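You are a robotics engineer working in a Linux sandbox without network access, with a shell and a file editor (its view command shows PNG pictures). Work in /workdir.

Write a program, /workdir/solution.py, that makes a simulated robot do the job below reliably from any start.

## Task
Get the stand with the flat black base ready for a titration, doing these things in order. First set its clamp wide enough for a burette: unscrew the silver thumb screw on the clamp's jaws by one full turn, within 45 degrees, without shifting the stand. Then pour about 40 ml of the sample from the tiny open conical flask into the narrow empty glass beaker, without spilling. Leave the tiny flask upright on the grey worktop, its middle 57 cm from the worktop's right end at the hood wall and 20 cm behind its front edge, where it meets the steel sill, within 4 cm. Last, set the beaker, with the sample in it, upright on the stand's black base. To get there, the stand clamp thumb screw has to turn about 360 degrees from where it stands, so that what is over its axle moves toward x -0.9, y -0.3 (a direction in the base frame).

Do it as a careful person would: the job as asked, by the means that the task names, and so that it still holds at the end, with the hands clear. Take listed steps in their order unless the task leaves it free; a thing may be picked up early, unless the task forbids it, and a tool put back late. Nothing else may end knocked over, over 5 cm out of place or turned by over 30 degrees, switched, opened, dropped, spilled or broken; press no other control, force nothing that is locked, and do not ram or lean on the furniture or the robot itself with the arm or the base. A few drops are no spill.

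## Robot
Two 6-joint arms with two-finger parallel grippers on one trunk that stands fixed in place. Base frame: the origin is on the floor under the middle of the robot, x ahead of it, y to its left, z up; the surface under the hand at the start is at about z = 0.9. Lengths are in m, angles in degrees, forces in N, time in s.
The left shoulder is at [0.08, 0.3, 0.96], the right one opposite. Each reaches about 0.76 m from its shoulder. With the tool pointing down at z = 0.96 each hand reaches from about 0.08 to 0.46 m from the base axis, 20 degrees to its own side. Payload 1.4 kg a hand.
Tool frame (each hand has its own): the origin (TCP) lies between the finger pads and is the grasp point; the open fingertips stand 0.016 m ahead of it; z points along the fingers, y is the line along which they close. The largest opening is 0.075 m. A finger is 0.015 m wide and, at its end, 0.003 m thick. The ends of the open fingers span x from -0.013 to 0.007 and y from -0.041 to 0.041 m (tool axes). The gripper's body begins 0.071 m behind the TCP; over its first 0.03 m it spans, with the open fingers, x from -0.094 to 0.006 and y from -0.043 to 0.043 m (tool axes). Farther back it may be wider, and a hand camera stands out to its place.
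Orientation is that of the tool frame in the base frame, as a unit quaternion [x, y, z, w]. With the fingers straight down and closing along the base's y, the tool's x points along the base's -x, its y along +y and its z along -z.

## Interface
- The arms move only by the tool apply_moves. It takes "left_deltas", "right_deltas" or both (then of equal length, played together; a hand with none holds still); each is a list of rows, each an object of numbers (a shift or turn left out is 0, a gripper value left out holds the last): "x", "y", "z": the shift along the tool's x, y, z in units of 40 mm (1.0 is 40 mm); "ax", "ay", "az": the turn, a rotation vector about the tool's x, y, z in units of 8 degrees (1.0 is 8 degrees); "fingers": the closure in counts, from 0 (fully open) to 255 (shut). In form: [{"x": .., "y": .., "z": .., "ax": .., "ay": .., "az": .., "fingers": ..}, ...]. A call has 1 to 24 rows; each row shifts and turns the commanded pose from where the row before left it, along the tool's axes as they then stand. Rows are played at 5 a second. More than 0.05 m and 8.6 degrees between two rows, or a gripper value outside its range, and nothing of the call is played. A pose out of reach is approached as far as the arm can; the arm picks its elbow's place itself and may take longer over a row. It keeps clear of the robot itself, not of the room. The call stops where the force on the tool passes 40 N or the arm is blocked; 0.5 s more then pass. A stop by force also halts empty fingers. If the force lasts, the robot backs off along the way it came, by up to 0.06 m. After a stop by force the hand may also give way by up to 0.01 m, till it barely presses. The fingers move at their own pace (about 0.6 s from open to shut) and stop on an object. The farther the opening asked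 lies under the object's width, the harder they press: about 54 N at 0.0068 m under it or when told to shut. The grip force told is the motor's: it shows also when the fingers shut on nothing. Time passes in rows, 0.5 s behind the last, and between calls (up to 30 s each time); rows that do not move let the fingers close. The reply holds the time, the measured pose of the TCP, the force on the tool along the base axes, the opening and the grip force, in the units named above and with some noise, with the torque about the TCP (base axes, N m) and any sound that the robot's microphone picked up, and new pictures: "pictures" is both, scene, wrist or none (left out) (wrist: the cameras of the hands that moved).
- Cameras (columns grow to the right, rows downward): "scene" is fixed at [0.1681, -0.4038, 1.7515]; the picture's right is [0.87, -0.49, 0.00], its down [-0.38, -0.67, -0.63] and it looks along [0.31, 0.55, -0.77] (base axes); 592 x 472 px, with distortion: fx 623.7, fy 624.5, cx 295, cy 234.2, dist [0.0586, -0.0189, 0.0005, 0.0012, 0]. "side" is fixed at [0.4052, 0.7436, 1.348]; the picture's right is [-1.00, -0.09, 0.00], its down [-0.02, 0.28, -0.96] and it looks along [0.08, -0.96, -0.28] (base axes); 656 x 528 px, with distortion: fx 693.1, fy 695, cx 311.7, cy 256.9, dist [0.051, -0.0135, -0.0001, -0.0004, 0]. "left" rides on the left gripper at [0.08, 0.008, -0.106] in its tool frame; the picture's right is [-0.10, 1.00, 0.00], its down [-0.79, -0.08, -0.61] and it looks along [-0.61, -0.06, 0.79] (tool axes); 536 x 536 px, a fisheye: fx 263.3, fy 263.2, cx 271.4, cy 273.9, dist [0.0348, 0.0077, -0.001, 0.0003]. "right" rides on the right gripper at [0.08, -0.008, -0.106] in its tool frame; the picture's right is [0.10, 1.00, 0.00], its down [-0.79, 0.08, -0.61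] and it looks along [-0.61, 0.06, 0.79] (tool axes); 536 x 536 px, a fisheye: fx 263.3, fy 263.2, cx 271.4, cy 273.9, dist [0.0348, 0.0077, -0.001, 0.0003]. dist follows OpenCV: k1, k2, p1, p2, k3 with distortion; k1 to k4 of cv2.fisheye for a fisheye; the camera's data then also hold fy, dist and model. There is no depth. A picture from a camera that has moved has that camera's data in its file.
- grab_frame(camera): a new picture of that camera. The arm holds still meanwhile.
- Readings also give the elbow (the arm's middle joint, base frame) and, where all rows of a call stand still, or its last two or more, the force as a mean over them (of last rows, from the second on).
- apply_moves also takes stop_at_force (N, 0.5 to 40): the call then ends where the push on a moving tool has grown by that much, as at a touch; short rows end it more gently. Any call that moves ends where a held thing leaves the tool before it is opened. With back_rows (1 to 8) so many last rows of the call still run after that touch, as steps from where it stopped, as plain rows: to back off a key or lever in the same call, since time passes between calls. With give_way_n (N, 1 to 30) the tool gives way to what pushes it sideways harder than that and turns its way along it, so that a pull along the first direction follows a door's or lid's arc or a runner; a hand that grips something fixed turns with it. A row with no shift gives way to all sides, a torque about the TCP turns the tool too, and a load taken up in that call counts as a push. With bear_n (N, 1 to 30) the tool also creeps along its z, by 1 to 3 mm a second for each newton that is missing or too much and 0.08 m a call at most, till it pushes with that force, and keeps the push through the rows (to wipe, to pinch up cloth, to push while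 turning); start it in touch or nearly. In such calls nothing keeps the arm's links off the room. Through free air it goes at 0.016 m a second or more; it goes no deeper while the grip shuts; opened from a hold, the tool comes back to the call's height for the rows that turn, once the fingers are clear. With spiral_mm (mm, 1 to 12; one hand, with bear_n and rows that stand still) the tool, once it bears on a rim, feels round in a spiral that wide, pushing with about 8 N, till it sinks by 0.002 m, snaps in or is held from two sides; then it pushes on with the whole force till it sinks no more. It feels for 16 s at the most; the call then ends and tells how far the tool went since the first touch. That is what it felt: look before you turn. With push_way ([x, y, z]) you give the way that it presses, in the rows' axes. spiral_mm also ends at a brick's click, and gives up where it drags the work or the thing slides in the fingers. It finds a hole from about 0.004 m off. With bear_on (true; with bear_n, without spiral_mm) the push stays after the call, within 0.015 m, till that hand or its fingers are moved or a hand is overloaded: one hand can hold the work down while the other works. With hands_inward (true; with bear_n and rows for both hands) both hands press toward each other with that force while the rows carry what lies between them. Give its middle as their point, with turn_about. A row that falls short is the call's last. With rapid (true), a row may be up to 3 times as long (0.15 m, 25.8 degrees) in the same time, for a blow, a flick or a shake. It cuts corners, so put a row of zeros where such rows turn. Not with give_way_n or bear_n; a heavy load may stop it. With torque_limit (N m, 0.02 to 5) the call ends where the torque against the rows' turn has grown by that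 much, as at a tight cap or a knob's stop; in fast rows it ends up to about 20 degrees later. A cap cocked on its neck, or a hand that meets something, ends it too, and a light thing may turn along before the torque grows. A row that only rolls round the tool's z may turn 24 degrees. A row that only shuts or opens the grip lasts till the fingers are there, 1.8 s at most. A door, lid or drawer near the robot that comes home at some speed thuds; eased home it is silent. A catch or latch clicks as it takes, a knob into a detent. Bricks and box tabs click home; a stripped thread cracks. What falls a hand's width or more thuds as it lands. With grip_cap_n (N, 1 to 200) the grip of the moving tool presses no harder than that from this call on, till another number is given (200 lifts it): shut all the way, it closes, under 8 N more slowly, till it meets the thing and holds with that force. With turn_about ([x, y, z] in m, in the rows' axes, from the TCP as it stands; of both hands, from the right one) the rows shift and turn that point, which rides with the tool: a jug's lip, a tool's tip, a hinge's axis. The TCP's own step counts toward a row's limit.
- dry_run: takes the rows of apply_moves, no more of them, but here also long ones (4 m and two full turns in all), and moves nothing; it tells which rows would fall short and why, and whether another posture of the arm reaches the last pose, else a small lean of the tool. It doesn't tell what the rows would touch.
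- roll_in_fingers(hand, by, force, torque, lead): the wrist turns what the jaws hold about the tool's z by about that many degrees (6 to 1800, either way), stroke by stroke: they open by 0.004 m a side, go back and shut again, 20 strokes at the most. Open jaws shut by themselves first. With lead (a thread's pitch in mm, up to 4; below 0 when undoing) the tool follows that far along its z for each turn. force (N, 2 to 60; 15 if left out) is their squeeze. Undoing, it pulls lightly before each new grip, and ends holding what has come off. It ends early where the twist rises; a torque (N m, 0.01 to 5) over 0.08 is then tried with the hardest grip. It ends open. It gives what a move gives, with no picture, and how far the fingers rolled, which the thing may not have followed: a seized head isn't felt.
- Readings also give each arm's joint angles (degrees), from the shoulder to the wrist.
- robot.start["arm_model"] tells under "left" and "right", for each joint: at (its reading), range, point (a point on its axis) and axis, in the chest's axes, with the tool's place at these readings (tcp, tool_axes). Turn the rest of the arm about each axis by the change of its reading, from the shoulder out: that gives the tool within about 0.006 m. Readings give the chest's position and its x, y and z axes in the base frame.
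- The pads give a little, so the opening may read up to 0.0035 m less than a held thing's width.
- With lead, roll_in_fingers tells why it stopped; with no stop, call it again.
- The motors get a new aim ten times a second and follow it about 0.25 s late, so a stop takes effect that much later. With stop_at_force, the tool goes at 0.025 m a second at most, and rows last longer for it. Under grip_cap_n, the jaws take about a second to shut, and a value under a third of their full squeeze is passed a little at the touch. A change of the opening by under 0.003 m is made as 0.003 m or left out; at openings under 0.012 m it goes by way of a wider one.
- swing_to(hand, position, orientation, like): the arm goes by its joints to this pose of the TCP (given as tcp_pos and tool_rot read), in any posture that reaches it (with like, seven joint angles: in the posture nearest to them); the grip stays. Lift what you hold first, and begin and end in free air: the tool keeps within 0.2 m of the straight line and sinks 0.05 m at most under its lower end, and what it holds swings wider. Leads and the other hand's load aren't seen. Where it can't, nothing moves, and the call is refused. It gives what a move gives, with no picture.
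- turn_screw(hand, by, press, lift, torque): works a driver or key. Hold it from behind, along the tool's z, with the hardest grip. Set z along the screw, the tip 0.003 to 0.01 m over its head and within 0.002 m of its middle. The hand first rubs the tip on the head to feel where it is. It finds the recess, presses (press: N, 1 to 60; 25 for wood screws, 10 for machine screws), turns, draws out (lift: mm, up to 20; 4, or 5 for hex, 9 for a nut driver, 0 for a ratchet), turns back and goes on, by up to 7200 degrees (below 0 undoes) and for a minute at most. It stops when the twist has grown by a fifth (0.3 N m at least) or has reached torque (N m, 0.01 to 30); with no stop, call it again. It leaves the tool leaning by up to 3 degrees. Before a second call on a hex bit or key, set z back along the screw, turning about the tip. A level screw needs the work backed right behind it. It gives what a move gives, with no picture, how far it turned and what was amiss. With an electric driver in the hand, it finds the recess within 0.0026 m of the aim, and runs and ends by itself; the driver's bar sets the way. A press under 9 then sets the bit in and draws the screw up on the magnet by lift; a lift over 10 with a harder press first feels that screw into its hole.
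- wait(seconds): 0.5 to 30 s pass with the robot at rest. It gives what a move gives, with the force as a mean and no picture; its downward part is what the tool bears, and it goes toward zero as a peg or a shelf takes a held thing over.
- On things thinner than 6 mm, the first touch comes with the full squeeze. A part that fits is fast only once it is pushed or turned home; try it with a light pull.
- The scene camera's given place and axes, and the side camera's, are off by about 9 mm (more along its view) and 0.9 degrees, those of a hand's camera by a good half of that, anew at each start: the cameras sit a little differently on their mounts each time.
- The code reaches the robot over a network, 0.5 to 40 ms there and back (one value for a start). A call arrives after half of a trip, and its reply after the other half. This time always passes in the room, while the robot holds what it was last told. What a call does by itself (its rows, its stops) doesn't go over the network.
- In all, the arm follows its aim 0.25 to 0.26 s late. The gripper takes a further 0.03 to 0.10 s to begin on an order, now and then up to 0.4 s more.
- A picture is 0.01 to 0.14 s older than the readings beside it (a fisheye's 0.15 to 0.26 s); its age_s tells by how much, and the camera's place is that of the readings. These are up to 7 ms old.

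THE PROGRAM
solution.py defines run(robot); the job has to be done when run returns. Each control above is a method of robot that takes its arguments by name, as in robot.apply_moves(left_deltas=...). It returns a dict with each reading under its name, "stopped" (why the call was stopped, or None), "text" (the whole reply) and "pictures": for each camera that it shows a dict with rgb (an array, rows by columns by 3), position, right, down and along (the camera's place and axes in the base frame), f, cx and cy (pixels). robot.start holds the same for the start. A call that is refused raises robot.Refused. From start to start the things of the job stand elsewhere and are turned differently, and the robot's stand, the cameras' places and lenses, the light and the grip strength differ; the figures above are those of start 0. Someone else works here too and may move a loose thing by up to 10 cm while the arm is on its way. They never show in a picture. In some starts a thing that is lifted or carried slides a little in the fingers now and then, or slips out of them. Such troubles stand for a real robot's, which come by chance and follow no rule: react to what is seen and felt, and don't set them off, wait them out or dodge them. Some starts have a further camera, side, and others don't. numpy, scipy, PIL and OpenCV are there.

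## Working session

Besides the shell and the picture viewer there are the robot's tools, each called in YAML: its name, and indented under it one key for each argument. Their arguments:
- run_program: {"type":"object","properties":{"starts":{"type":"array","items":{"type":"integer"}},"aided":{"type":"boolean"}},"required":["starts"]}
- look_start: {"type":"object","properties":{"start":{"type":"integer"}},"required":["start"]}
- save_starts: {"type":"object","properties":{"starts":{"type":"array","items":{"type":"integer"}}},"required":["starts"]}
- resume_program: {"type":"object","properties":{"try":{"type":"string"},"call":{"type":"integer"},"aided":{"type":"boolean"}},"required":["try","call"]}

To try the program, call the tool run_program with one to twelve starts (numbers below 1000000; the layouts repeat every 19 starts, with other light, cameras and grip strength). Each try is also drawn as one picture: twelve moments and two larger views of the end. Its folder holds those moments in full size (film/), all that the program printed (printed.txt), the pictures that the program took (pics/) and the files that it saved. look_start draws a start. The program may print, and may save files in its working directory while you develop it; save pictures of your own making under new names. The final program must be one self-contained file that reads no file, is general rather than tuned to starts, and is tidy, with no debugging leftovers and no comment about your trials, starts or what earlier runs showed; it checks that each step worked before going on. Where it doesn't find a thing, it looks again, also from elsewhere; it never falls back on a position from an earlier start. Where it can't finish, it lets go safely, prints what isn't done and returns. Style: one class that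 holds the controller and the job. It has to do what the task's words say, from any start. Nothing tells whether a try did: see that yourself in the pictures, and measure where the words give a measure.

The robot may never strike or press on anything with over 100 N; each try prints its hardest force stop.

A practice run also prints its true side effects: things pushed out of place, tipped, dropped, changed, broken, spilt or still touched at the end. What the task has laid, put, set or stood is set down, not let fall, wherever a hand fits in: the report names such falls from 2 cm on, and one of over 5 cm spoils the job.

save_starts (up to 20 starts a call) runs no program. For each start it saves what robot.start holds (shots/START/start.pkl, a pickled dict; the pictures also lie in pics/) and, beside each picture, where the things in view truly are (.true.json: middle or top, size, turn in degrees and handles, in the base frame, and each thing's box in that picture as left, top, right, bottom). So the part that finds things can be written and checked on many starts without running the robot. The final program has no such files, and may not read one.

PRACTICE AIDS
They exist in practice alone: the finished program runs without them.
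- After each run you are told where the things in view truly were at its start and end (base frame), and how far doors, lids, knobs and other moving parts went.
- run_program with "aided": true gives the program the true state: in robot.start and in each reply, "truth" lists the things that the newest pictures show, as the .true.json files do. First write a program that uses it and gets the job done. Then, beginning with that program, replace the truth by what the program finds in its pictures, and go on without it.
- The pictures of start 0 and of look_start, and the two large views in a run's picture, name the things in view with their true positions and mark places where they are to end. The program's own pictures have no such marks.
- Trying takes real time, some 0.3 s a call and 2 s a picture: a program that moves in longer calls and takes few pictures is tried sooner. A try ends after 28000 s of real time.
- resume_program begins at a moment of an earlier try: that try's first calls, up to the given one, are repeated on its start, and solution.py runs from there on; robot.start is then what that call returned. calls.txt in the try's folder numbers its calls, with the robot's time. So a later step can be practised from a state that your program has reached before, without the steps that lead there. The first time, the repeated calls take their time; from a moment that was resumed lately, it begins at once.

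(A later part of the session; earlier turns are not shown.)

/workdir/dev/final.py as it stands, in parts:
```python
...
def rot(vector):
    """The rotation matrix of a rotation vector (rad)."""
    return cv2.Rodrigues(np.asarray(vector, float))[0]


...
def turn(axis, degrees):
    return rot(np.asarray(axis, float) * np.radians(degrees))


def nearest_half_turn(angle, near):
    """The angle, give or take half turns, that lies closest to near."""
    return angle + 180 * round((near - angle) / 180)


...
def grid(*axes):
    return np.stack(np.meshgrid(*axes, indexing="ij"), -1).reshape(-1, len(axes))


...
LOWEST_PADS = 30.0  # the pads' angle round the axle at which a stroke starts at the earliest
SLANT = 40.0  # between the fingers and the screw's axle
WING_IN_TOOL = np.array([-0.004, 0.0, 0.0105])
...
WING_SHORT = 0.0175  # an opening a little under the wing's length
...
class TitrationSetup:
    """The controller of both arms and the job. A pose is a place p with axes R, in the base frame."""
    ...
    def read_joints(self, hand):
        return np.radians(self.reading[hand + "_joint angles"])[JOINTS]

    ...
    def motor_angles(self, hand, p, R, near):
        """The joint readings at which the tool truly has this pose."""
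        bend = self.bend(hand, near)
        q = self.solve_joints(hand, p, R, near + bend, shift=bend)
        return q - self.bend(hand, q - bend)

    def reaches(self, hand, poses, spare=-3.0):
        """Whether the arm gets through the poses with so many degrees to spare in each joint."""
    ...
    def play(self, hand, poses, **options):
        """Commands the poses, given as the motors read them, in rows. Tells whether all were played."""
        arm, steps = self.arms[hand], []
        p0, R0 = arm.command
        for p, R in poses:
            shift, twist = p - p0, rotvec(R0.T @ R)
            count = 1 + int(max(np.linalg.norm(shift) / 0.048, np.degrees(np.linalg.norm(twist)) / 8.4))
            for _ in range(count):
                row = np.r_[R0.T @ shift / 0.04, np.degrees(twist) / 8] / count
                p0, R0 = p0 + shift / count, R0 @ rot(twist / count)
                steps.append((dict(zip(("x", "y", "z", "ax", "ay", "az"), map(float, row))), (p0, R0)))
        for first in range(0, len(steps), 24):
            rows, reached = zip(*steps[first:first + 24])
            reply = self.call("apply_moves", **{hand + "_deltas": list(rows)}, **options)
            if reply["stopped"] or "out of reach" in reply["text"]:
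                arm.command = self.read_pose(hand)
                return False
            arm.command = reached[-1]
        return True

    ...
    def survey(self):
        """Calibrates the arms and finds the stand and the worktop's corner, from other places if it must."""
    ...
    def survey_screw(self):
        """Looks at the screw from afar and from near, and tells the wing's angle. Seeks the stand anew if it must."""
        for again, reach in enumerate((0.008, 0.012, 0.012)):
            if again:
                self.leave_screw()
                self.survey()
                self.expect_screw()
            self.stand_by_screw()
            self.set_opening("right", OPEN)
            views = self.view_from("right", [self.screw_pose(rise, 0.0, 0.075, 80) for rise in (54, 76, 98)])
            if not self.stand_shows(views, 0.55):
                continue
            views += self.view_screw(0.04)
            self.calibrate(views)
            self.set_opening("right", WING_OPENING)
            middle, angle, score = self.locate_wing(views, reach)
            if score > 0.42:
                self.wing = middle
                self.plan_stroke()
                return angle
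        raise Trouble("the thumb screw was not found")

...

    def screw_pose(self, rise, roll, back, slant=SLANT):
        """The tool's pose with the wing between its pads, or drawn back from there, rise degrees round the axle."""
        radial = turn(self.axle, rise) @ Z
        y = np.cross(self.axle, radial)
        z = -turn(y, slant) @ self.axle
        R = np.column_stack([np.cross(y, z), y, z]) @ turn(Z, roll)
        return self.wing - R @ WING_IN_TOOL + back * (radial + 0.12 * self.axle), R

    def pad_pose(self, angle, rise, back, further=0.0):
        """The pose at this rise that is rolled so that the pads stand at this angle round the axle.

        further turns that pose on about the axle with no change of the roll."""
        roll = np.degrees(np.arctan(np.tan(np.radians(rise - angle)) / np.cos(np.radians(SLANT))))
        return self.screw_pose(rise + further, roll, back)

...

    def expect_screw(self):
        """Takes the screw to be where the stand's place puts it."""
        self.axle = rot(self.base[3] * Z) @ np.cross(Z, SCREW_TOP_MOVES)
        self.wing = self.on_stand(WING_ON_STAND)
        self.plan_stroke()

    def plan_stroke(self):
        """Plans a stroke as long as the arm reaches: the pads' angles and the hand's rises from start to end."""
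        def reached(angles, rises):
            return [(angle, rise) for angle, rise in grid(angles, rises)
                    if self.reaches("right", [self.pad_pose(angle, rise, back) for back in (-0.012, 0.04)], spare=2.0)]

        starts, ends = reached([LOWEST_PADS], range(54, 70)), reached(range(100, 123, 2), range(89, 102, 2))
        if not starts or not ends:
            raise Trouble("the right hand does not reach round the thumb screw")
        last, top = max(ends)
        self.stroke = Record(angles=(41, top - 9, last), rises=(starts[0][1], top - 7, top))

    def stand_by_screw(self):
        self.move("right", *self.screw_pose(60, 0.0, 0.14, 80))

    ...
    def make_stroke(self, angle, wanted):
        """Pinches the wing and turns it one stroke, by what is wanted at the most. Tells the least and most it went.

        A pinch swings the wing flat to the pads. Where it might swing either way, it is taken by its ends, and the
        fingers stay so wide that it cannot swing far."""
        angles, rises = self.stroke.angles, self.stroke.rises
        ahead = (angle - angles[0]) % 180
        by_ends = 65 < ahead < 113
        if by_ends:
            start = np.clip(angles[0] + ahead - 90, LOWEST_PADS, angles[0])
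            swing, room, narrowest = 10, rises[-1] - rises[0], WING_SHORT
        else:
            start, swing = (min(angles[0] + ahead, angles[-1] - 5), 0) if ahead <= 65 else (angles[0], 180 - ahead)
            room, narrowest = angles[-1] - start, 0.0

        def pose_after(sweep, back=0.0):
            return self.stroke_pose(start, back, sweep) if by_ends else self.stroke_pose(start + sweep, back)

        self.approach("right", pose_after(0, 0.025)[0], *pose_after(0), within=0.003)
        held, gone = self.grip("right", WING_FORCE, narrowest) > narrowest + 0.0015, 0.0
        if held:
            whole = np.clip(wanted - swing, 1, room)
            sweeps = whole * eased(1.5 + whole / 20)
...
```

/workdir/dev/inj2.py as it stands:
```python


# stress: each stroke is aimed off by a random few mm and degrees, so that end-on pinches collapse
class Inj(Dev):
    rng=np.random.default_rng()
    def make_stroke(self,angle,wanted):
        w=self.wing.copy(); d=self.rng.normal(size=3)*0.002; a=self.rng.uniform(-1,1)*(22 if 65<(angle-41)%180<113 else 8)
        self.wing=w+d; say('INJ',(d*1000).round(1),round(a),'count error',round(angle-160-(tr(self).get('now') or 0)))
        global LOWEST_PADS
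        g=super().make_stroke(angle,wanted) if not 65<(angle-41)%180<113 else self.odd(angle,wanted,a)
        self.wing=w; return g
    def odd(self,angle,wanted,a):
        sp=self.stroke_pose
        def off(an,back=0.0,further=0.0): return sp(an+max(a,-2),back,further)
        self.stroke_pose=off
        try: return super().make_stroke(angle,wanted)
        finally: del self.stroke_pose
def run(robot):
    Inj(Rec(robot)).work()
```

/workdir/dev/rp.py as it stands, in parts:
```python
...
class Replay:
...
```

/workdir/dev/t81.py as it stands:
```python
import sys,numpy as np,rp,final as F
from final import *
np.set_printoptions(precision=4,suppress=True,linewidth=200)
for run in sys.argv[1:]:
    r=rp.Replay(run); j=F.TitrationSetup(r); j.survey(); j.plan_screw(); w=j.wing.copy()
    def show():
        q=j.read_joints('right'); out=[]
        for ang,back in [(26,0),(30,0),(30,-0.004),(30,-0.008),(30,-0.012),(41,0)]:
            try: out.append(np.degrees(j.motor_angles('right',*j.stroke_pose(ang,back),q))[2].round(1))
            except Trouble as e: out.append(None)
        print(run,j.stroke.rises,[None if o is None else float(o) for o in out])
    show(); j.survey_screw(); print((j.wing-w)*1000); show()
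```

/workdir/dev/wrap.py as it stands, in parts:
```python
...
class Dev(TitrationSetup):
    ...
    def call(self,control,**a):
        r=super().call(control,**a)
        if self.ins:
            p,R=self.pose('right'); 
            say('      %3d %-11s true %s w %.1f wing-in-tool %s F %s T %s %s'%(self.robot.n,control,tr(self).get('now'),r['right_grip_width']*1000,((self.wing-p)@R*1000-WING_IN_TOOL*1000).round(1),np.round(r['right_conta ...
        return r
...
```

```bash
cd /workdir; f() { awk -v a="$2" '/^STROKE/{p=($3==a)} /^wing/{if(p)print; p=0} p' runs/031_start$1/dbg.txt | cut -c1-130 | sed 's/apply_moves//; s/wing-in-tool//; s/ T \[.*\] / /' | grep -v follow; }; f 229 300; f 230 300; f 225 295; f 232 295 | head -40
```

```text
STROKE angle 300 wanted 220.0 call 93
       94  true 140.3 w 30.1  [ 13.4 -10.1  19.9] F [-9.  0. -6.] 
       95  true 140.3 w 30.1  [0.8 4.9 1.6] F [ 2. -0.  2.] 
       96  true 163.9 w 30.1  [10.2 -5.3 16.5] F [ 9. -1.  4.] 
       97  true 160.5 w 30.4  [ 2.  -1.9  2.7] F [-1. -0.  0.] 
       98  true 192.4 w 30.4  [ 7.6 -4.3 15.4] F [10. -1.  4.] 
       99  true 192.4 w 30.1  [-3.2 -2.6 -1.8] F [-1.  0. -1.] 
   miss [3.2 2.6 1.8] [0.  0.1 0.3]
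      100  true 196.2 w 18.4  [-5.7  0.9 -3.2] F [5. 0. 0.] 
      101 wait        true 196.2 w 18.4  [-5.9  0.9 -3.4] F [ 4. -1.  3.] 
      102 wait        true 196.2 w 18.4  [-5.9  0.9 -3.4] F [ 4. -0.  2.] 
      103 wait        true 196.2 w 18.4  [-5.9  0.9 -3.4] F [ 4. -1.  2.] 
      104 wait        true 196.2 w 18.4  [-5.9  0.8 -3.4] F [ 5. -2.  3.] 
      105 wait        true 196.2 w 18.4  [-5.9  0.8 -3.4] F [ 4. -1.  3.] 
      106 wait        true 196.2 w 18.4  [-5.9  0.8 -3.4] F [ 4. -0.  3.] 
   grip 0.0175 0.0184 0.4
      107  true 196.2 w 29.4  [-6.9 -2.7 -3.4] F [-5.  1. -3.] 
      108  true 228.1 w 29.7  [ 5.9 -8.4 15.7] F [ 8. -0.  3.] 
   gone [ 0. 10.]
wing 30 0.62 [-0.5  0.   0. ] true 228.5 [0.606, -0.143, 1.11]
STROKE angle 300 wanted 220.0 call 93
       94  true 140.7 w 29.9  [14.8 -9.9 18. ] F [-8. -2. -5.] 
       95  true 137.7 w 29.9  [2.2 3.4 0.2] F [-8. -2. -5.] 
       96  true 148.9 w 29.9  [12.9 -7.3 17.3] F [9. 1. 5.] 
       97  true 148.9 w 29.9  [ 1.2 -0.1  0.1] F [-8. -1. -4.] 
   miss [-1.2  0.2 -0.1] [ 0.5 -0.1 -0.6]
       98  true 147.7 w 21.8  [-1.7  2.2 -1.9] F [ 6. -1.  4.] 
       99 wait        true 147.7 w 21.8  [-1.8  2.2 -1.8] F [7. 0. 5.] 
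   grip 0.0175 0.0218 12.8
      100  true 191.6 w 21.8  [-2.4  1.8  0.4] F [3. 1. 3.] 
      101 wait        true 191.6 w 21.8  [-2.5  1.7  0.3] F [2. 1. 3.] 
      102  true 191.7 w 29.6  [-2.4  0.2  0.6] F [0. 0. 2.] 
      103  true 214.5 w 29.6  [15.9 -9.6 17.5] F [ 3.  2. -2.] 
   gone [10.  56.7]
wing 15 0.67 [ 0.  -0.5  1. ] true 214.5 [0.606, -0.042, 1.11]
STROKE angle 295 wanted 225.0 call 108
      109  true 139.9 w 29.9  [ 12.5 -11.6  18.4] F [-5.  0. -2.] 
      110  true 137.5 w 29.9  [ 5.4 -1.1  1.7] F [ 4. -0.  3.] 
      111  true 142.0 w 30.2  [15.1  2.3 17.1] F [-1.  1. -0.] 
      112  true 142.4 w 29.9  [-3.4 -2.3 -0.9] F [ 5. -1.  4.] 
      113  true 150.7 w 30.2  [ 2.8 -4.3 11.7] F [-4.  1. -4.] 
      114  true 151.2 w 30.2  [-15.5  -9.1  -5. ] F [ 9. -1.  4.] 
   miss [14.6 10.4  4.4] [-1.8  1.   4.5]
      115  true 150.6 w 21.6  [-2.6  0.2 -3.2] F [-5. -1. -0.] 
      116 wait        true 150.6 w 21.6  [-2.6  0.1 -3.1] F [-5. -0.  0.] 
   grip 0.0175 0.0216 12.7
      117  true 189.9 w 21.6  [-4.1  0.1 -0.3] F [-0.  2.  2.] 
      118 wait        true 189.9 w 21.6  [-4.1  0.2 -0.3] F [3. 1. 2.] 
      119  true 190.1 w 29.6  [-2.1 -2.4 -0.8] F [-3.  1. -0.] 
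      120  true 213.0 w 29.6  [ 13.  -11.8  17.9] F [ 4.  2. -1.] 
   gone [10.  49.7]
wing 15 0.62 [-0.5 -0.5  1. ] true 213.0 [0.606, -0.093, 1.11]
STROKE angle 295 wanted 225.0 call 130
      131  true 133.8 w 29.9  [15.6 -6.2 18.2] F [ 1. -1.  1.] 
      132  true 128.1 w 29.9  [0.4 0.7 0.9] F [-5.  1. -2.] 
   miss [-0.3 -0.7 -0.9] [ 0.2 -0.5 -0.3]
      133  true 128.0 w 20.9  [-1.1  3.  -0.2] F [-11.   3.  -0.] 
      134 wait        true 128.0 w 20.9  [-1.1  3.1 -0. ] F [-5.  2.  1.] 
   grip 0.0175 0.0209 14.5
      135  true 128.0 w 17.6  [-2.5  2.3  0.3] F [-1. -0.  0.] stopped in row 12 (right han
      136 wait        true 128.0 w 17.6  [-2.5  2.3  0.3] F [ 0.  0. -0.] 
      137  true 128.0 w 29.5  [-2.3  2.3  0.1] F [1. 0. 0.] 
      138  true 128.0 w 29.5  [15.7 -6.6 18.2] F [ 5. -1.  0.] 
   gone [10.  40.1]
wing 110 0.68 [0.  0.  1.5] true 128.0 [0.557, -0.192, 1.11]
STROKE angle 295 wanted 225.0 call 206
      207  true 136.0 w 29.5  [13.3 -4.5 16.3] F [-1. -1.  2.] 
      208  true 136.0 w 29.5  [-1.3  2.9 -1.4] F [-3.  0. -1.] 
   miss [-1.4 -2.1 -1.5] [ 0.6 -0.1 -0.6]
      209  true 136.0 w 20.2  [-2.4  1.5 -2.8] F [-1. -1. -0.] 
      210 wait        true 136.0 w 20.2  [-2.7  1.4 -2.7] F [-6.  1.  0.] 
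   grip 0.0175 0.0202 15.1
      211  true 135.9 w 17.3  [-2.6  1.4 -3.3] F [-1. -0. -1.] stopped in row 13 (right han
      212 wait        true 135.9 w 17.3  [-2.6  1.4 -3.3] F [0. 0. 0.] 
      213  true 135.9 w 30.2  [-2.5  1.2 -3.4] F [ 0. -0.  1.] 
      214  true 135.9 w 30.2  [ 12.4 -13.1  14.8] F [ 3. -0. -0.] 
   gone [10.  41.5]
wing 115 0.59 [ 0.  -1.5  0.5] true 135.9 [0.557, -0.192, 1.11]
STROKE angle 295 wanted 225.0 call 244
      245  true 135.9 w 29.9  [10.3 -4.7 15.8] F [-4. -0. -2.] 
      246  true 135.9 w 29.9  [-5.6  1.2 -4.8] F [-6.  2. -2.] 
      247  true 150.4 w 29.9  [ 7.3 -6.8 13.8] F [ 2. -0. -1.] 
      248  true 150.4 w 29.9  [-1.3  1.2 -3. ] F [ 0. -1.  1.] 
   miss [-1.   0.3  0. ] [ 0.2 -0.1  0.1]
      249  true 150.3 w 21.6  [-3.8  0.9 -4.3] F [-7.  2.  0.] 
      250 wait        true 150.3 w 21.6  [-3.8  0.8 -4.3] F [-7.  2. -0.] 
   grip 0.0175 0.0216 14.4
      251  true 193.1 w 21.6  [-4.4  0.7 -2.9] F [-0.  1.  2.] 
      252 wait        true 193.1 w 21.6  [-4.4  0.7 -2.9] F [0. 0. 2.] 
      253  true 193.1 w 30.6  [-5.3 -2.  -1.8] F [-1.  1.  0.] 
      254  true 204.2 w 30.6  [11.2 -7.8 15.2] F [ 3. -0.  0.] 
   gone [10.  52.7]
```

```bash
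cd /workdir/dev; grep -h "^stroke" ../runs/0[23]*/dbg.txt | sed 's/np.int64//g; s/np.float64//g; s/, deeper.*//; s/))$/)/' | sort | uniq -c; python3 - <<'E'
s=open('final.py').read()
def rep(a,b,n=1):
    global s
    assert s.count(a)==n,(a,s.count(a)); s=s.replace(a,b)
a=s.index('    def screw_pose('); b=s.index('    def expect_screw(')
s=s[:a]+'''    def screw_pose(self, angle, rise, back, slant=SLANT):
        """The tool's pose with the wing between its pads, or drawn back from there along them.

        The hand stands rise degrees round the axle and is rolled so that the pads stand at the angle."""
        y = np.cross(self.axle, turn(self.axle, rise) @ Z)
        z = -turn(y, slant) @ self.axle
        roll = np.arctan(np.tan(np.radians(rise - angle)) / np.cos(np.radians(slant)))
        R = np.column_stack([np.cross(y, z), y, z]) @ rot(roll * Z)
        return self.wing - R @ WING_IN_TOOL + back * (turn(self.axle, angle) @ Z + 0.12 * self.axle), R

    def stroke_pose(self, angle, back=0.0, further=0.0):
        """The stroke's pose at this angle of the pads; further turns it on about the axle with no change of roll."""
        rise = np.interp(angle, self.stroke.angles, self.stroke.rises)
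        return self.screw_pose(angle + further, rise + further, back - self.deeper)

'''+s[b:]
rep('self.screw_pose(rise, 0.0, 0.075, 80)','self.screw_pose(rise, rise, 0.075, 80)')
rep('self.screw_pose(60, 0.0, 0.14, 80)','self.screw_pose(60, 60, 0.14, 80)')
rep('''        def reached(angles, rises):
            return [(angle, rise) for angle, rise in grid(angles, rises)
                    if self.reaches("right", [self.pad_pose(angle, rise, back) for back in (-0.012, 0.04)], spare=2.0)]

        starts, ends = reached([LOWEST_PADS], range(54, 70)), reached(range(100, 123, 2), range(89, 102, 2))
''','''        def in_reach(angle, rise):
            poses = [self.screw_pose(angle, rise, back) for back in (0.04, -0.004)]
            return self.reaches("right", [(p + extra * X, R) for p, R in poses for extra in (0, 0.003)], spare=2.0)

        starts = [rise for rise in range(54, 70) if in_reach(LOWEST_PADS, rise)]
        ends = [(angle, rise) for angle, rise in grid(range(110, 123, 2), range(89, 102, 2)) if in_reach(angle, rise)]
''')
rep("rises=(starts[0][1], top - 7, top)","rises=(starts[0], top - 7, top)")
rep('''        ahead = (angle - angles[0]) % 180
        by_ends = 65 < ahead < 113
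        if by_ends:
            start = np.clip(angles[0] + ahead - 90, LOWEST_PADS, angles[0])
            swing, room, narrowest = 10, rises[-1] - rises[0], WING_SHORT
        else:
            start, swing = (min(angles[0] + ahead, angles[-1] - 5), 0) if ahead <= 65 else (angles[0], 180 - ahead)
            room, narrowest = angles[-1] - start, 0.0
''','''        angle = nearest_half_turn(angle, angles[0] + 22.5)
        by_ends = angle > angles[-1] - 10
        if by_ends or angle < ...
''') if False else None
rep('''        ahead = (angle - angles[0]) % 180
        by_ends = 65 < ahead < 113
        if by_ends:
            start = np.clip(angles[0] + ahead - 90, LOWEST_PADS, angles[0])
            swing, room, narrowest = 10, rises[-1] - rises[0], WING_SHORT
        else:
            start, swing = (min(angles[0] + ahead, angles[-1] - 5), 0) if ahead <= 65 else (angles[0], 180 - ahead)
            room, narrowest = angles[-1] - start, 0.0
''','''        angle = (angle - angles[0] + WIDEST_SWING) % 180 + angles[0] - WIDEST_SWING
        by_ends = angle > angles[-1] - 10
        if by_ends:
            start = np.clip(angle - 90, LOWEST_PADS, angles[0])
            swing, room, narrowest = 6, rises[-1] - rises[0], WING_SHORT
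        else:
            start = max(angle, angles[0])
            swing, room, narrowest = start - angle, angles[-1] - start, 0.0
''')
rep('''SLANT = 40.0''','''WIDEST_SWING = 64.0  # up to which a pinch surely swings the wing the short way
SLANT = 40.0''')
open('final.py','w').write(s)
E
awk 'length>120' final.py; sed -i 's/65<(angle-41)%180<113/71<(angle-41)%180<116/g' inj2.py; export OMP_NUM_THREADS=1; sed -i 's/j.plan_screw()/j.expect_screw()/' t81.py; python3 - <<'E'
import sys,numpy as np,rp,final as F,glob
from final import *
for run in ['031_start225','031_start219','031_start230','031_start231','031_start232','030_start220','029_start223']:
    r=rp.Replay(run); j=F.TitrationSetup(r); j.survey(); j.expect_screw(); q=j.read_joints('right'); s=j.stroke
    print(run,[int(a) for a in s.angles+s.rises],[np.degrees(j.motor_angles('right',*j.stroke_pose(a,b,f),q)).round().astype(int).tolist()[2:] for a,b,f in [(30,0,0),(30,.025,0),(41,.04,0),(s.angles[-1],.04,0),(30,0.025,s.rises[-1]-s.rises[0])]])
E
```

```text
      2 stroke namespace(angles=(41, (88), (122)), rises=((54.0), (90), (97)
      5 stroke namespace(angles=(41, (88), (122)), rises=((54.0), (90), (97))
      1 stroke namespace(angles=(41, (90), (122)), rises=((54.0), (92), (99)
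      2 stroke namespace(angles=(41, (90), (122)), rises=((54.0), (92), (99))
      4 stroke namespace(angles=(41, (92), (122)), rises=((54), (94), (101)
      1 stroke namespace(angles=(41, (92), (122)), rises=((54), (94), (101))
      4 stroke namespace(angles=(41, (92), (122)), rises=((54.0), (94), (101)
      6 stroke namespace(angles=(41, (92), (122)), rises=((54.0), (94), (101))
      2 stroke namespace(angles=(41, (92), (122)), rises=((55.0), (94), (101))
      2 stroke namespace(angles=(41, (92), (122)), rises=((57.0), (94), (101))
      1 stroke namespace(angles=(41, (92), (122)), rises=((58.0), (94), (101)
      2 stroke namespace(angles=(41, (92), (122)), rises=((58.0), (94), (101))
      2 stroke namespace(angles=(41, (92), (122)), rises=((59.0), (94), (101)
      2 stroke namespace(angles=(41, (92), (122)), rises=((60.0), (94), (101))
      1 stroke namespace(angles=(41, (92), (122)), rises=((61.0), (94), (101))
031_start225 [41, 92, 122, 62, 94, 101] [[40, 46, 32, -61], [36, 51, 31, -62], [48, 47, 31, -75], [107, -65, 29, -110], [99, -50, 29, -45]]
031_start219 [41, 92, 122, 60, 94, 101] [[41, 53, 26, -70], [34, 60, 25, -71], [46, 57, 25, -85], [113, -77, 21, -103], [105, -62, 21, -40]]
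031_start230 [41, 92, 122, 54, 94, 101] [[42, 41, 37, -63], [39, 46, 37, -64], [50, 42, 37, -77], [114, -72, 35, -114], [107, -59, 35, -57]]
031_start231 [41, 92, 122, 54, 94, 101] [[59, 46, 32, -71], [56, 51, 32, -72], [63, 50, 32, -86], [124, -75, 28, -112], [118, -60, 29, -55]]
031_start232 [41, 88, 122, 55, 90, 97] [[50, 69, 24, -89], [43, 77, 24, -91], [50, 77, 24, -107], [124, -81, 13, -104], [117, -63, 14, -43]]
030_start220 [41, 92, 122, 55, 94, 101] [[41, 48, 28, -70], [36, 55, 27, -71], [48, 51, 27, -85], [115, -75, 24, -111], [109, -61, 24, -53]]
029_start223 [41, 88, 122, 54, 90, 97] [[53, 67, 23, -94], [46, 75, 23, -96], [53, 76, 22, -112], [127, -85, 11, -107], [120, -67, 12, -46]]
```

```bash
cd /workdir/dev; cat > sum.py <<'E'
import sys
for f in sys.argv[1:]:
    out='== '+f.split('/')[-2]
    for l in open(f):
        t=l.split()
        if t[0]=='INJ': out+='\n'+l.strip().replace('count error','err')
        elif t[0]=='STROKE': out+=f' | from {t[2]}'
        elif t[0]=='miss': out+=' m'+l.split(']')[0].split('miss ')[1].replace('  ',' ')+']' if max(abs(float(x)) for x in l.split(']')[0].split('[')[1].split())>3 else ''
        elif t[0]=='grip': out+=f' grip {float(t[1])*1000:.0f}/{float(t[2])*1000:.1f}'
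        elif t[0]=='follow' and t[2]=='False': out+=' STOP:'+' '.join(t[9:13])
        elif t[0]=='gone': out+=' '+' '.join(t[1:])
        elif t[0]=='wing': out+=f' seen {t[1]} ({t[2]})'+(f' true {(160+float(t[t.index("true")+1])):.0f}' if t[t.index("true")+1]!='None' else '')
    print(out)
E
cat final.py wrap.py inj2.py > ../solution.py
```

```text
(no output)
```

run_program:
  starts: [225,229,232,233,234]
  aided: true

```text
start 225: the program ran to its end; ended at 314 s after 193 calls; force stops 0; side effects: none; picture: runs/032_start225/film.png
truly, at the start (base frame, m): stand clamp thumb screw middle [0.607, -0.092, 1.11], turned to 0.0 degrees (shut 0.0, open 720.0); tiny conical flask middle [0.55, 0.151, 0.953], turned 49.0 degrees; narrow beaker middle [0.545, 0.05, 0.941], turned -84.0 degrees; hood worktop middle [0.775, 0.905, 0.885], turned -90.0 degrees; retort stand base top [0.567, -0.087, 0.919], turned -90.0 degrees; spare hose middle [0.477, -0.26, 0.892]; heat knob middle [0.479, 0.335, 0.966], turned to 0.0 degrees (shut 0.0, open 270.0); stir knob middle [0.479, 0.24, 0.966], turned to 90.0 degrees (shut 0.0, open 270.0); pliers middle [0.521, -0.341, 0.907], turned 173.0 degrees; pliers handle middle [0.507, -0.368, 0.907], turned to -0.0 degrees (shut 0.0, open 24.0); hotplate power switch middle [0.549, 0.208, 0.929], turned to 11.0 degrees (shut -11.0, open 11.0); hotplate stirrer middle [0.563, 0.288, 1.15], turned -90.0 degrees; white wipe middle [0.542, -0.436, 0.901], its own corners [[0.486, -0.409, 0.901], [0.489, -0.409, 0.902], [0.598, -0.412, 0.902], [0.595, -0.412, 0.901]], 55% lying open; cold water valve middle [0.33, -0.501, 1.135], turned to 180.0 degrees (shut 0.0, open 180.0); filter flask middle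 [0.63, -0.321, 0.975], turned -90.0 degrees; vacuum hose middle [0.366, -0.581, 0.706]
truly, at the end (base frame, m): stand clamp thumb screw middle [0.607, -0.092, 1.11], turned to 360.9 degrees (shut 0.0, open 720.0); tiny conical flask middle [0.55, 0.151, 0.953], turned 49.0 degrees; narrow beaker middle [0.545, 0.05, 0.941], turned -84.0 degrees; hood worktop middle [0.775, 0.905, 0.885], turned -90.0 degrees; retort stand base top [0.567, -0.087, 0.919], turned -90.0 degrees; cold water valve middle [0.33, -0.501, 1.135], turned to 180.0 degrees (shut 0.0, open 180.0); air valve middle [0.33, -0.501, 1.209], turned to -0.0 degrees (shut 0.0, open 180.0); pump plug middle [0.341, -0.505, 0.985], turned -117.0 degrees; nitrogen valve middle [0.33, -0.501, 1.279], turned to -0.0 degrees (shut 0.0, open 180.0); heat knob middle [0.479, 0.335, 0.966], turned to 0.0 degrees (shut 0.0, open 270.0); stir knob middle [0.479, 0.24, 0.966], turned to 90.0 degrees (shut 0.0, open 270.0); spare hose middle [0.477, -0.26, 0.892]; pliers handle middle [0.507, -0.368, 0.907], turned to -0.0 degrees (shut 0.0, open 24.0); pliers middle [0.521, -0.341, 0.907], turned 173.0 degrees; large flask middle [0.598, 0.29, 1.101], turned -104.0 degrees; thermometer middle [0.598, 0.286, 1.166], turned -135.0 degrees
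truly, parts that move: stand clamp thumb screw turns from 0 (shut) to 720 (open) degrees: 0 at the start, 0 to 360.9 on the way, 360.9 at the end; heat knob turns from 0 (shut) to 270 (open) degrees: 0 at the start, 0 to 0 on the way, 0 at the end; stir knob turns from 0 (shut) to 270 (open) degrees: 90 at the start, 90 to 90 on the way, 90 at the end; pliers handle turns from 0 (shut) to 24 (open) degrees: -0 at the start, -0 to -0 on the way, -0 at the end; hotplate power switch turns from -11 (shut) to 11 (open) degrees: 11 at the start, 11 to 11 on the way, 11 at the end; cold water valve turns from 0 (shut) to 180 (open) degrees: 180 at the start, 180 to 180 on the way, 180 at the end; air valve turns from 0 (shut) to 180 (open) degrees: -0 at the start, -0 to -0 on the way, -0 at the end; nitrogen valve turns from 0 (shut) to 180 (open) degrees: -0 at the start, -0 to -0 on the way, -0 at the end
Not done: pouring the sample, placing the flask, placing the beaker.

start 229: the program ran to its end; ended at 246 s after 153 calls; force stops 0; side effects: none; picture: runs/032_start229/film.png
truly, at the start (base frame, m): stand clamp thumb screw middle [0.607, -0.142, 1.11], turned to 0.0 degrees (shut 0.0, open 720.0); tiny conical flask middle [0.51, 0.1, 0.953], turned -90.0 degrees; narrow beaker middle [0.49, 0.012, 0.941], turned 2.0 degrees; hood worktop middle [0.775, 0.855, 0.885], turned -90.0 degrees; retort stand base top [0.567, -0.137, 0.919], turned -90.0 degrees; spare hose middle [0.477, -0.316, 0.891]; heat knob middle [0.479, 0.285, 0.966], turned to 0.0 degrees (shut 0.0, open 270.0); stir knob middle [0.479, 0.19, 0.966], turned to 90.0 degrees (shut 0.0, open 270.0); pliers middle [0.521, -0.391, 0.907], turned 173.0 degrees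; pliers handle middle [0.507, -0.418, 0.907], turned to -0.0 degrees (shut 0.0, open 24.0); hotplate stirrer middle [0.563, 0.238, 1.15], turned -90.0 degrees; white wipe middle [0.542, -0.486, 0.901], its own corners [[0.486, -0.459, 0.901], [0.489, -0.459, 0.902], [0.598, -0.462, 0.902], [0.595, -0.462, 0.901]], 55% lying open; filter flask middle [0.63, -0.371, 0.975], turned -90.0 degrees; retort stand middle [0.579, -0.115, 1.21], turned -90.0 degrees; large flask middle [0.598, 0.24, 1.101], turned -104.0 degrees; cold water valve middle [0.33, -0.551, 1.135], turned to 180.0 degrees (shut 0.0, open 180.0)
truly, at the end (base frame, m): stand clamp thumb screw middle [0.606, -0.143, 1.11], turned to 353.9 degrees (shut 0.0, open 720.0); tiny conical flask middle [0.51, 0.1, 0.953], turned -90.0 degrees; narrow beaker middle [0.49, 0.012, 0.941], turned 2.0 degrees; hood worktop middle [0.775, 0.855, 0.885], turned -90.0 degrees; retort stand base top [0.567, -0.138, 0.919], turned -90.0 degrees; cold water valve middle [0.33, -0.551, 1.135], turned to 180.0 degrees (shut 0.0, open 180.0); heat knob middle [0.479, 0.285, 0.966], turned to 0.0 degrees (shut 0.0, open 270.0); air valve middle [0.33, -0.551, 1.209], turned to -0.0 degrees (shut 0.0, open 180.0); stir knob middle [0.479, 0.19, 0.966], turned to 90.0 degrees (shut 0.0, open 270.0); nitrogen valve middle [0.33, -0.551, 1.279], turned to -0.0 degrees (shut 0.0, open 180.0); pump plug middle [0.341, -0.555, 0.985], turned -117.0 degrees; spare hose middle [0.477, -0.316, 0.891]; pliers middle [0.521, -0.391, 0.907], turned 173.0 degrees; large flask middle [0.598, 0.24, 1.101], turned -104.0 degrees; pliers handle middle [0.507, -0.418, 0.907], turned to -0.0 degrees (shut 0.0, open 24.0); thermometer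 middle [0.598, 0.236, 1.166], turned -135.0 degrees
truly, parts that move: stand clamp thumb screw turns from 0 (shut) to 720 (open) degrees: 0 at the start, 0 to 353.9 on the way, 353.9 at the end; heat knob turns from 0 (shut) to 270 (open) degrees: 0 at the start, 0 to 0 on the way, 0 at the end; stir knob turns from 0 (shut) to 270 (open) degrees: 90 at the start, 90 to 90 on the way, 90 at the end; pliers handle turns from 0 (shut) to 24 (open) degrees: -0 at the start, -0 to -0 on the way, -0 at the end; cold water valve turns from 0 (shut) to 180 (open) degrees: 180 at the start, 180 to 180 on the way, 180 at the end; air valve turns from 0 (shut) to 180 (open) degrees: -0 at the start, -0 to -0 on the way, -0 at the end; nitrogen valve turns from 0 (shut) to 180 (open) degrees: -0 at the start, -0 to -0 on the way, -0 at the end; stand clamp jaw turns from 0 (shut) to 55 (open) degrees: 0.1 at the start, 0.1 to 0.1 on the way, 0.1 at the end
Not done: pouring the sample, placing the flask, placing the beaker.

start 232: the program ran to its end; ended at 436 s after 265 calls; force stops 0; side effects: none; picture: runs/032_start232/film.png
truly, at the start (base frame, m): stand clamp thumb screw middle [0.557, -0.192, 1.11], turned to 0.0 degrees (shut 0.0, open 720.0); tiny conical flask middle [0.481, 0.051, 0.953], turned -65.0 degrees; narrow beaker middle [0.474, -0.044, 0.941], turned -76.0 degrees; hood worktop middle [0.725, 0.805, 0.885], turned -90.0 degrees; retort stand base top [0.517, -0.187, 0.919], turned -90.0 degrees; heat knob middle [0.429, 0.235, 0.966], turned to 0.0 degrees (shut 0.0, open 270.0); pump plug middle [0.291, -0.605, 0.985], turned -117.0 degrees; cold water valve middle [0.28, -0.601, 1.135], turned to 180.0 degrees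 (shut 0.0, open 180.0); stir knob middle [0.429, 0.14, 0.966], turned to 90.0 degrees (shut 0.0, open 270.0); pliers handle middle [0.457, -0.468, 0.907], turned to -0.0 degrees (shut 0.0, open 24.0); spare hose middle [0.427, -0.36, 0.892]; hotplate stirrer middle [0.513, 0.188, 1.15], turned -90.0 degrees; pliers middle [0.471, -0.441, 0.907], turned 173.0 degrees; large flask middle [0.548, 0.19, 1.101], turned -104.0 degrees; nitrogen valve middle [0.28, -0.601, 1.279], turned to -0.0 degrees (shut 0.0, open 180.0); white wipe middle [0.492, -0.536, 0.901], its own corners [[0.436, -0.509, 0.901], [0.439, -0.509, 0.902], [0.548, -0.512, 0.902], [0.545, -0.512, 0.901]], 55% lying open
truly, at the end (base frame, m): stand clamp thumb screw middle [0.559, -0.192, 1.11], turned to 358.3 degrees (shut 0.0, open 720.0); tiny conical flask middle [0.481, 0.051, 0.953], turned -65.0 degrees; narrow beaker middle [0.474, -0.044, 0.941], turned -76.0 degrees; hood worktop middle [0.725, 0.805, 0.885], turned -90.0 degrees; retort stand base top [0.519, -0.187, 0.919], turned -90.0 degrees; heat knob middle [0.429, 0.235, 0.966], turned to 0.0 degrees (shut 0.0, open 270.0); stir knob middle [0.429, 0.14, 0.966], turned to 90.0 degrees (shut 0.0, open 270.0); spare hose middle [0.427, -0.36, 0.892]; stand clamp jaw middle [0.529, -0.174, 1.109], turned to 0.1 degrees (shut 0.0, open 55.0); cold water valve middle [0.28, -0.601, 1.135], turned to 180.0 degrees (shut 0.0, open 180.0); air valve middle [0.28, -0.601, 1.209], turned to -0.0 degrees (shut 0.0, open 180.0); large flask middle [0.548, 0.19, 1.101], turned -104.0 degrees; thermometer middle [0.548, 0.186, 1.166], turned -135.0 degrees; pliers middle [0.471, -0.441, 0.907], turned 173.0 degrees; nitrogen valve middle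 [0.28, -0.601, 1.279], turned to -0.0 degrees (shut 0.0, open 180.0); pump plug middle [0.291, -0.605, 0.985], turned -117.0 degrees
truly, parts that move: stand clamp thumb screw turns from 0 (shut) to 720 (open) degrees: 0 at the start, 0 to 358.3 on the way, 358.3 at the end; heat knob turns from 0 (shut) to 270 (open) degrees: 0 at the start, 0 to 0 on the way, 0 at the end; cold water valve turns from 0 (shut) to 180 (open) degrees: 180 at the start, 180 to 180 on the way, 180 at the end; stir knob turns from 0 (shut) to 270 (open) degrees: 90 at the start, 90 to 90 on the way, 90 at the end; pliers handle turns from 0 (shut) to 24 (open) degrees: -0 at the start, -0 to -0 on the way, -0 at the end; nitrogen valve turns from 0 (shut) to 180 (open) degrees: -0 at the start, -0 to -0 on the way, -0 at the end; air valve turns from 0 (shut) to 180 (open) degrees: -0 at the start, -0 to -0 on the way, -0 at the end; hotplate power switch turns from -11 (shut) to 11 (open) degrees: 11 at the start, 11 to 11 on the way, 11 at the end
Not done: pouring the sample, placing the flask, placing the beaker.

start 233: the program ran to its end; ended at 558 s after 338 calls; force stops 0; side effects: none; picture: runs/032_start233/film.png
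truly, at the start (base frame, m): stand clamp thumb screw middle [0.607, -0.042, 1.11], turned to 0.0 degrees (shut 0.0, open 720.0); tiny conical flask middle [0.51, 0.2, 0.953], turned -90.0 degrees; narrow beaker middle [0.498, 0.118, 0.941], turned 173.0 degrees; hood worktop middle [0.775, 0.955, 0.885], turned -90.0 degrees; retort stand base top [0.567, -0.037, 0.919], turned -90.0 degrees; stir knob middle [0.479, 0.29, 0.966], turned to 90.0 degrees (shut 0.0, open 270.0); pump plug middle [0.341, -0.455, 0.985], turned -117.0 degrees; spare hose middle [0.477, -0.21, 0.892]; pliers handle middle [0.507, -0.318, 0.907], turned to -0.0 degrees (shut 0.0, open 24.0); heat knob middle [0.479, 0.385, 0.966], turned to 0.0 degrees (shut 0.0, open 270.0); pliers middle [0.521, -0.291, 0.907], turned 173.0 degrees; white wipe middle [0.542, -0.386, 0.901], its own corners [[0.486, -0.359, 0.901], [0.489, -0.359, 0.902], [0.598, -0.362, 0.902], [0.595, -0.362, 0.901]], 55% lying open; hotplate stirrer middle [0.563, 0.338, 1.15], turned -90.0 degrees; cold water valve middle [0.33, -0.451, 1.135], turned to 180.0 degrees (shut 0.0, open 180.0); vacuum hose middle [0.366, -0.531, 0.706]; filter flask middle [0.63, -0.271, 0.975], turned -90.0 degrees
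truly, at the end (base frame, m): stand clamp thumb screw middle [0.609, -0.041, 1.11], turned to 355.4 degrees (shut 0.0, open 720.0); tiny conical flask middle [0.51, 0.2, 0.953], turned -90.0 degrees; narrow beaker middle [0.498, 0.118, 0.941], turned 173.0 degrees; hood worktop middle [0.775, 0.955, 0.885], turned -90.0 degrees; retort stand base top [0.57, -0.036, 0.919], turned -89.0 degrees; cold water valve middle [0.33, -0.451, 1.135], turned to 180.0 degrees (shut 0.0, open 180.0); air valve middle [0.33, -0.451, 1.209], turned to -0.0 degrees (shut 0.0, open 180.0); nitrogen valve middle [0.33, -0.451, 1.279], turned to -0.0 degrees (shut 0.0, open 180.0); pump plug middle [0.341, -0.455, 0.985], turned -117.0 degrees; stir knob middle [0.479, 0.29, 0.966], turned to 90.0 degrees (shut 0.0, open 270.0); heat knob middle [0.479, 0.385, 0.966], turned to 0.0 degrees (shut 0.0, open 270.0); spare hose middle [0.477, -0.21, 0.892]; pliers handle middle [0.507, -0.318, 0.907], turned to -0.0 degrees (shut 0.0, open 24.0); second hood grey valve middle [0.346, -0.635, 1.108], turned to 0.0 degrees (shut 0.0, open 180.0); large flask middle [0.598, 0.34, 1.101], turned -104.0 degrees; pliers middle [0.521, -0.291, 0.907], turned 173.0 degrees
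truly, parts that move: stand clamp thumb screw turns from 0 (shut) to 720 (open) degrees: 0 at the start, 0 to 355.4 on the way, 355.4 at the end; stir knob turns from 0 (shut) to 270 (open) degrees: 90 at the start, 90 to 90 on the way, 90 at the end; pliers handle turns from 0 (shut) to 24 (open) degrees: -0 at the start, -0 to -0 on the way, -0 at the end; heat knob turns from 0 (shut) to 270 (open) degrees: 0 at the start, 0 to 0 on the way, 0 at the end; cold water valve turns from 0 (shut) to 180 (open) degrees: 180 at the start, 180 to 180 on the way, 180 at the end; air valve turns from 0 (shut) to 180 (open) degrees: -0 at the start, -0 to -0 on the way, -0 at the end; nitrogen valve turns from 0 (shut) to 180 (open) degrees: -0 at the start, -0 to -0 on the way, -0 at the end; stand clamp jaw turns from 0 (shut) to 55 (open) degrees: 0.1 at the start, 0.1 to 0.1 on the way, 0.1 at the end
Not done: pouring the sample, placing the flask, placing the beaker.

start 234: the program ran to its end; ended at 422 s after 256 calls; force stops 0; side effects: none; picture: runs/032_start234/film.png
truly, at the start (base frame, m): stand clamp thumb screw middle [0.607, -0.142, 1.11], turned to 0.0 degrees (shut 0.0, open 720.0); tiny conical flask middle [0.578, 0.11, 0.953], turned -3.0 degrees; narrow beaker middle [0.491, 0.031, 0.941], turned -20.0 degrees; hood worktop middle [0.775, 0.855, 0.885], turned -90.0 degrees; retort stand base top [0.567, -0.137, 0.919], turned -90.0 degrees; spare hose middle [0.477, -0.318, 0.891]; heat knob middle [0.479, 0.285, 0.966], turned to 0.0 degrees (shut 0.0, open 270.0); stir knob middle [0.479, 0.19, 0.966], turned to 90.0 degrees (shut 0.0, open 270.0); pliers middle [0.521, -0.391, 0.907], turned 173.0 degrees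; pliers handle middle [0.507, -0.418, 0.907], turned to -0.0 degrees (shut 0.0, open 24.0); pump plug middle [0.341, -0.555, 0.985], turned -117.0 degrees; hotplate stirrer middle [0.563, 0.238, 1.15], turned -90.0 degrees; hotplate power switch middle [0.549, 0.158, 0.929], turned to 11.0 degrees (shut -11.0, open 11.0); white wipe middle [0.542, -0.486, 0.901], its own corners [[0.486, -0.459, 0.901], [0.489, -0.459, 0.902], [0.598, -0.462, 0.902], [0.595, -0.462, 0.901]], 55% lying open; filter flask middle [0.63, -0.371, 0.975], turned -90.0 degrees; retort stand middle [0.579, -0.115, 1.21], turned -90.0 degrees
truly, at the end (base frame, m): stand clamp thumb screw middle [0.607, -0.142, 1.11], turned to 360.3 degrees (shut 0.0, open 720.0); tiny conical flask middle [0.578, 0.11, 0.953], turned -3.0 degrees; narrow beaker middle [0.491, 0.031, 0.941], turned -20.0 degrees; hood worktop middle [0.775, 0.855, 0.885], turned -90.0 degrees; retort stand base top [0.568, -0.138, 0.919], turned -90.0 degrees; cold water valve middle [0.33, -0.551, 1.135], turned to 180.0 degrees (shut 0.0, open 180.0); heat knob middle [0.479, 0.285, 0.966], turned to 0.0 degrees (shut 0.0, open 270.0); air valve middle [0.33, -0.551, 1.209], turned to -0.0 degrees (shut 0.0, open 180.0); stir knob middle [0.479, 0.19, 0.966], turned to 90.0 degrees (shut 0.0, open 270.0); nitrogen valve middle [0.33, -0.551, 1.279], turned to -0.0 degrees (shut 0.0, open 180.0); pump plug middle [0.341, -0.555, 0.985], turned -117.0 degrees; spare hose middle [0.477, -0.318, 0.891]; large flask middle [0.598, 0.24, 1.101], turned -104.0 degrees; pliers middle [0.521, -0.391, 0.907], turned 173.0 degrees; thermometer middle [0.598, 0.236, 1.166], turned -135.0 degrees; pliers handle middle [0.507,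 -0.418, 0.907], turned to -0.0 degrees (shut 0.0, open 24.0)
truly, parts that move: stand clamp thumb screw turns from 0 (shut) to 720 (open) degrees: 0 at the start, 0 to 360.3 on the way, 360.3 at the end; heat knob turns from 0 (shut) to 270 (open) degrees: 0 at the start, 0 to 0 on the way, 0 at the end; stir knob turns from 0 (shut) to 270 (open) degrees: 90 at the start, 90 to 90 on the way, 90 at the end; pliers handle turns from 0 (shut) to 24 (open) degrees: -0 at the start, -0 to -0 on the way, -0 at the end; hotplate power switch turns from -11 (shut) to 11 (open) degrees: 11 at the start, 11 to 11 on the way, 11 at the end; cold water valve turns from 0 (shut) to 180 (open) degrees: 180 at the start, 180 to 180 on the way, 180 at the end; air valve turns from 0 (shut) to 180 (open) degrees: -0 at the start, -0 to -0 on the way, -0 at the end; nitrogen valve turns from 0 (shut) to 180 (open) degrees: -0 at the start, -0 to -0 on the way, -0 at the end
Not done: pouring the sample, placing the flask, placing the beaker.
```

```bash
cd /workdir; cp dev/final.py solution.py; python3 dev/sum.py runs/032_start*/dbg.txt
```

```text
== 032_start225 seen 160 (0.61) true 160
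INJ [-0.1 -1.6 -4.3] -7 err 0 | from 160 m[-2.6 -3.4 -1.7] grip 0/4.9 [ 61. 141.7] seen 120 (0.63) true 300
INJ [-2.  -0.7  2.5] -6 err 0 | from 300 grip 18/21.6 [ 6. 44.7] seen 155 (0.6) true 335
INJ [0.5 0.2 2.4] -18 err 0 | from 335 grip 18/19.0 [0. 6.] seen 160 (0.59) true 341 seen 160 (0.65) true 341
INJ [1.  0.1 4.1] 1 err -1 | from 340 grip 0/6.2 [ 61. 141.] seen 120 (0.61) true 479
INJ [ 0.6 -0.6 -1.3] -19 err 1 | from 480 grip 18/21.3 [ 6. 39.7] seen 160 (0.63) true 521
== 032_start229 seen 160 (0.68) true 160
INJ [-0.8 -2.1 -0.2] 1 err 0 | from 160 grip 0/3.9 [ 61. 142.] seen 120 (0.67) true 301
INJ [-1.8  3.2  1. ] -7 err -1 | from 300 grip 18/21.9 [ 6. 49.] seen 165 (0.69) true 343
INJ [ 0.6 -1.8  0.5] -5 err 2 | from 345 grip 0/3.9 [ 56. 136.7] seen 120 (0.64) true 480
INJ [1.9 1.  2.8] 1 err 0 | from 480 grip 18/21.4 [ 6. 38.7] seen 155 (0.66) true 514
== 032_start232 seen 160 (0.67) true 160
INJ [-2.1  0.9 -0.6] 2 err 0 | from 160 grip 0/4.7 [ 61. 142.] seen 125 (0.66) true 301
INJ [-2.  -4.  -5.2] 8 err 4 | from 305 grip 18/17.3 [0. 6.] seen 45 (0.64) true 224 seen 45 (0.55) true 224
INJ [-1.4 -3.3  0.2] -5 err 2 | from 225 grip 0/4.3 [ 0. 76.] seen 120 (0.63) true 300
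INJ [-0.6  1.8  0.3] -15 err 0 | from 300 grip 18/21.6 [ 6. 48.] seen 160 (0.63) true 343
INJ [-1.4 -3.   2.8] -3 err -3 | from 340 grip 0/4.3 [ 61. 141.] seen 120 (0.62) true 480
INJ [-2.2 -0.3  2.7] 18 err 0 | from 480 grip 18/20.5 STOP:the held thing left [ 6. 32.4] seen 65 (0.62) true 423 seen 65 (0.56) true 423
INJ [ 2.1 -1.8  0.3] -8 err 2 | from 425 grip 0/4.0 [ 0. 57.] seen 120 (0.66) true 481
INJ [-1.7  2.   0.4] 10 err -1 | from 480 grip 18/20.9 [ 6. 40.] seen 160 (0.57) true 518
== 032_start233 seen 160 (0.61) true 160
INJ [-3.1 -1.4 -1.5] 2 err 0 | from 160 grip 0/5.5 [ 61. 139.] seen 120 (0.57) true 298
INJ [-1.8 -0.7 -0.6] -6 err 2 | from 300 grip 18/21.1 [ 6. 47.7] seen 155 (0.64) true 338
INJ [ 3.9 -1.1 -0.3] -13 err -3 | from 335 grip 18/18.5 [0. 6.] seen 165 (0.64) true 343 seen 165 (0.63) true 343
INJ [ 1.9 -0.8 -2.2] 0 err 2 | from 345 grip 0/18.9 STOP:the held thing left [ 56. 104.3] seen 90 (0.72) true 451
INJ [ 2.2 -2.9  1.7] 7 err -1 | from 450 grip 0/3.1 [ 0. 29.7] seen 120 (0.57) true 478
INJ [-2.3  0.3 -1.5] 20 err 2 | from 480 grip 18/19.8 STOP:the held thing left [ 6. 29.5] seen 105 (0.68) true 465 seen 105 (0.69) true 465
INJ [2.8 1.  1.3] -3 err 0 | from 465 grip 0/4.0 [ 0. 14.] seen 120 (0.62) true 478
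INJ [-1.4 -1.5 -1.3] 18 err 2 | from 480 grip 18/19.6 STOP:the held thing left [ 6. 32.4] seen 85 (0.64) true 443 seen 105 (0.52) true 443
INJ [-1.6  1.8 -1.1] -4 err 22 | from 465 grip 0/5.7 [ 0. 14.] seen 110 (0.64) true 478 seen 120 (0.65) true 478
INJ [ 3.9 -0.4 -1.9] 8 err 2 | from 480 grip 18/21.3 [ 6. 40.] seen 155 (0.65) true 515
== 032_start234 seen 160 (0.62) true 160
INJ [1.7 1.  4.3] -5 err 0 | from 160 grip 0/5.3 [ 61. 141.] seen 120 (0.57) true 300
INJ [ 2.2  1.3 -1.7] 21 err 0 | from 300 grip 18/20.2 STOP:the held thing left [ 6. 30.6] seen 75 (0.6) true 252 seen 75 (0.6) true 252
INJ [-1.2 -1.1  1.4] 1 err 3 | from 255 grip 0/5.0 [ 0. 46.7] seen 120 (0.6) true 301
INJ [ 2.9 -0.4  4.6] 20 err -1 | from 300 grip 18/20.9 [ 6. 47.7] seen 170 (0.68) true 350
INJ [ 3.4 -2.3 -1. ] 1 err 0 | from 350 grip 0/5.0 [ 51. 132.] seen 125 (0.57) true 482
INJ [ 0.1 -4.3 -4.7] -1 err 4 | from 485 grip 18/18.5 [0. 6.] seen 125 (0.59) true 483 seen 120 (0.66) true 483
INJ [0.8 1.7 1.6] -15 err -3 | from 480 grip 18/21.6 [ 6. 39.7] seen 160 (0.66) true 520
```

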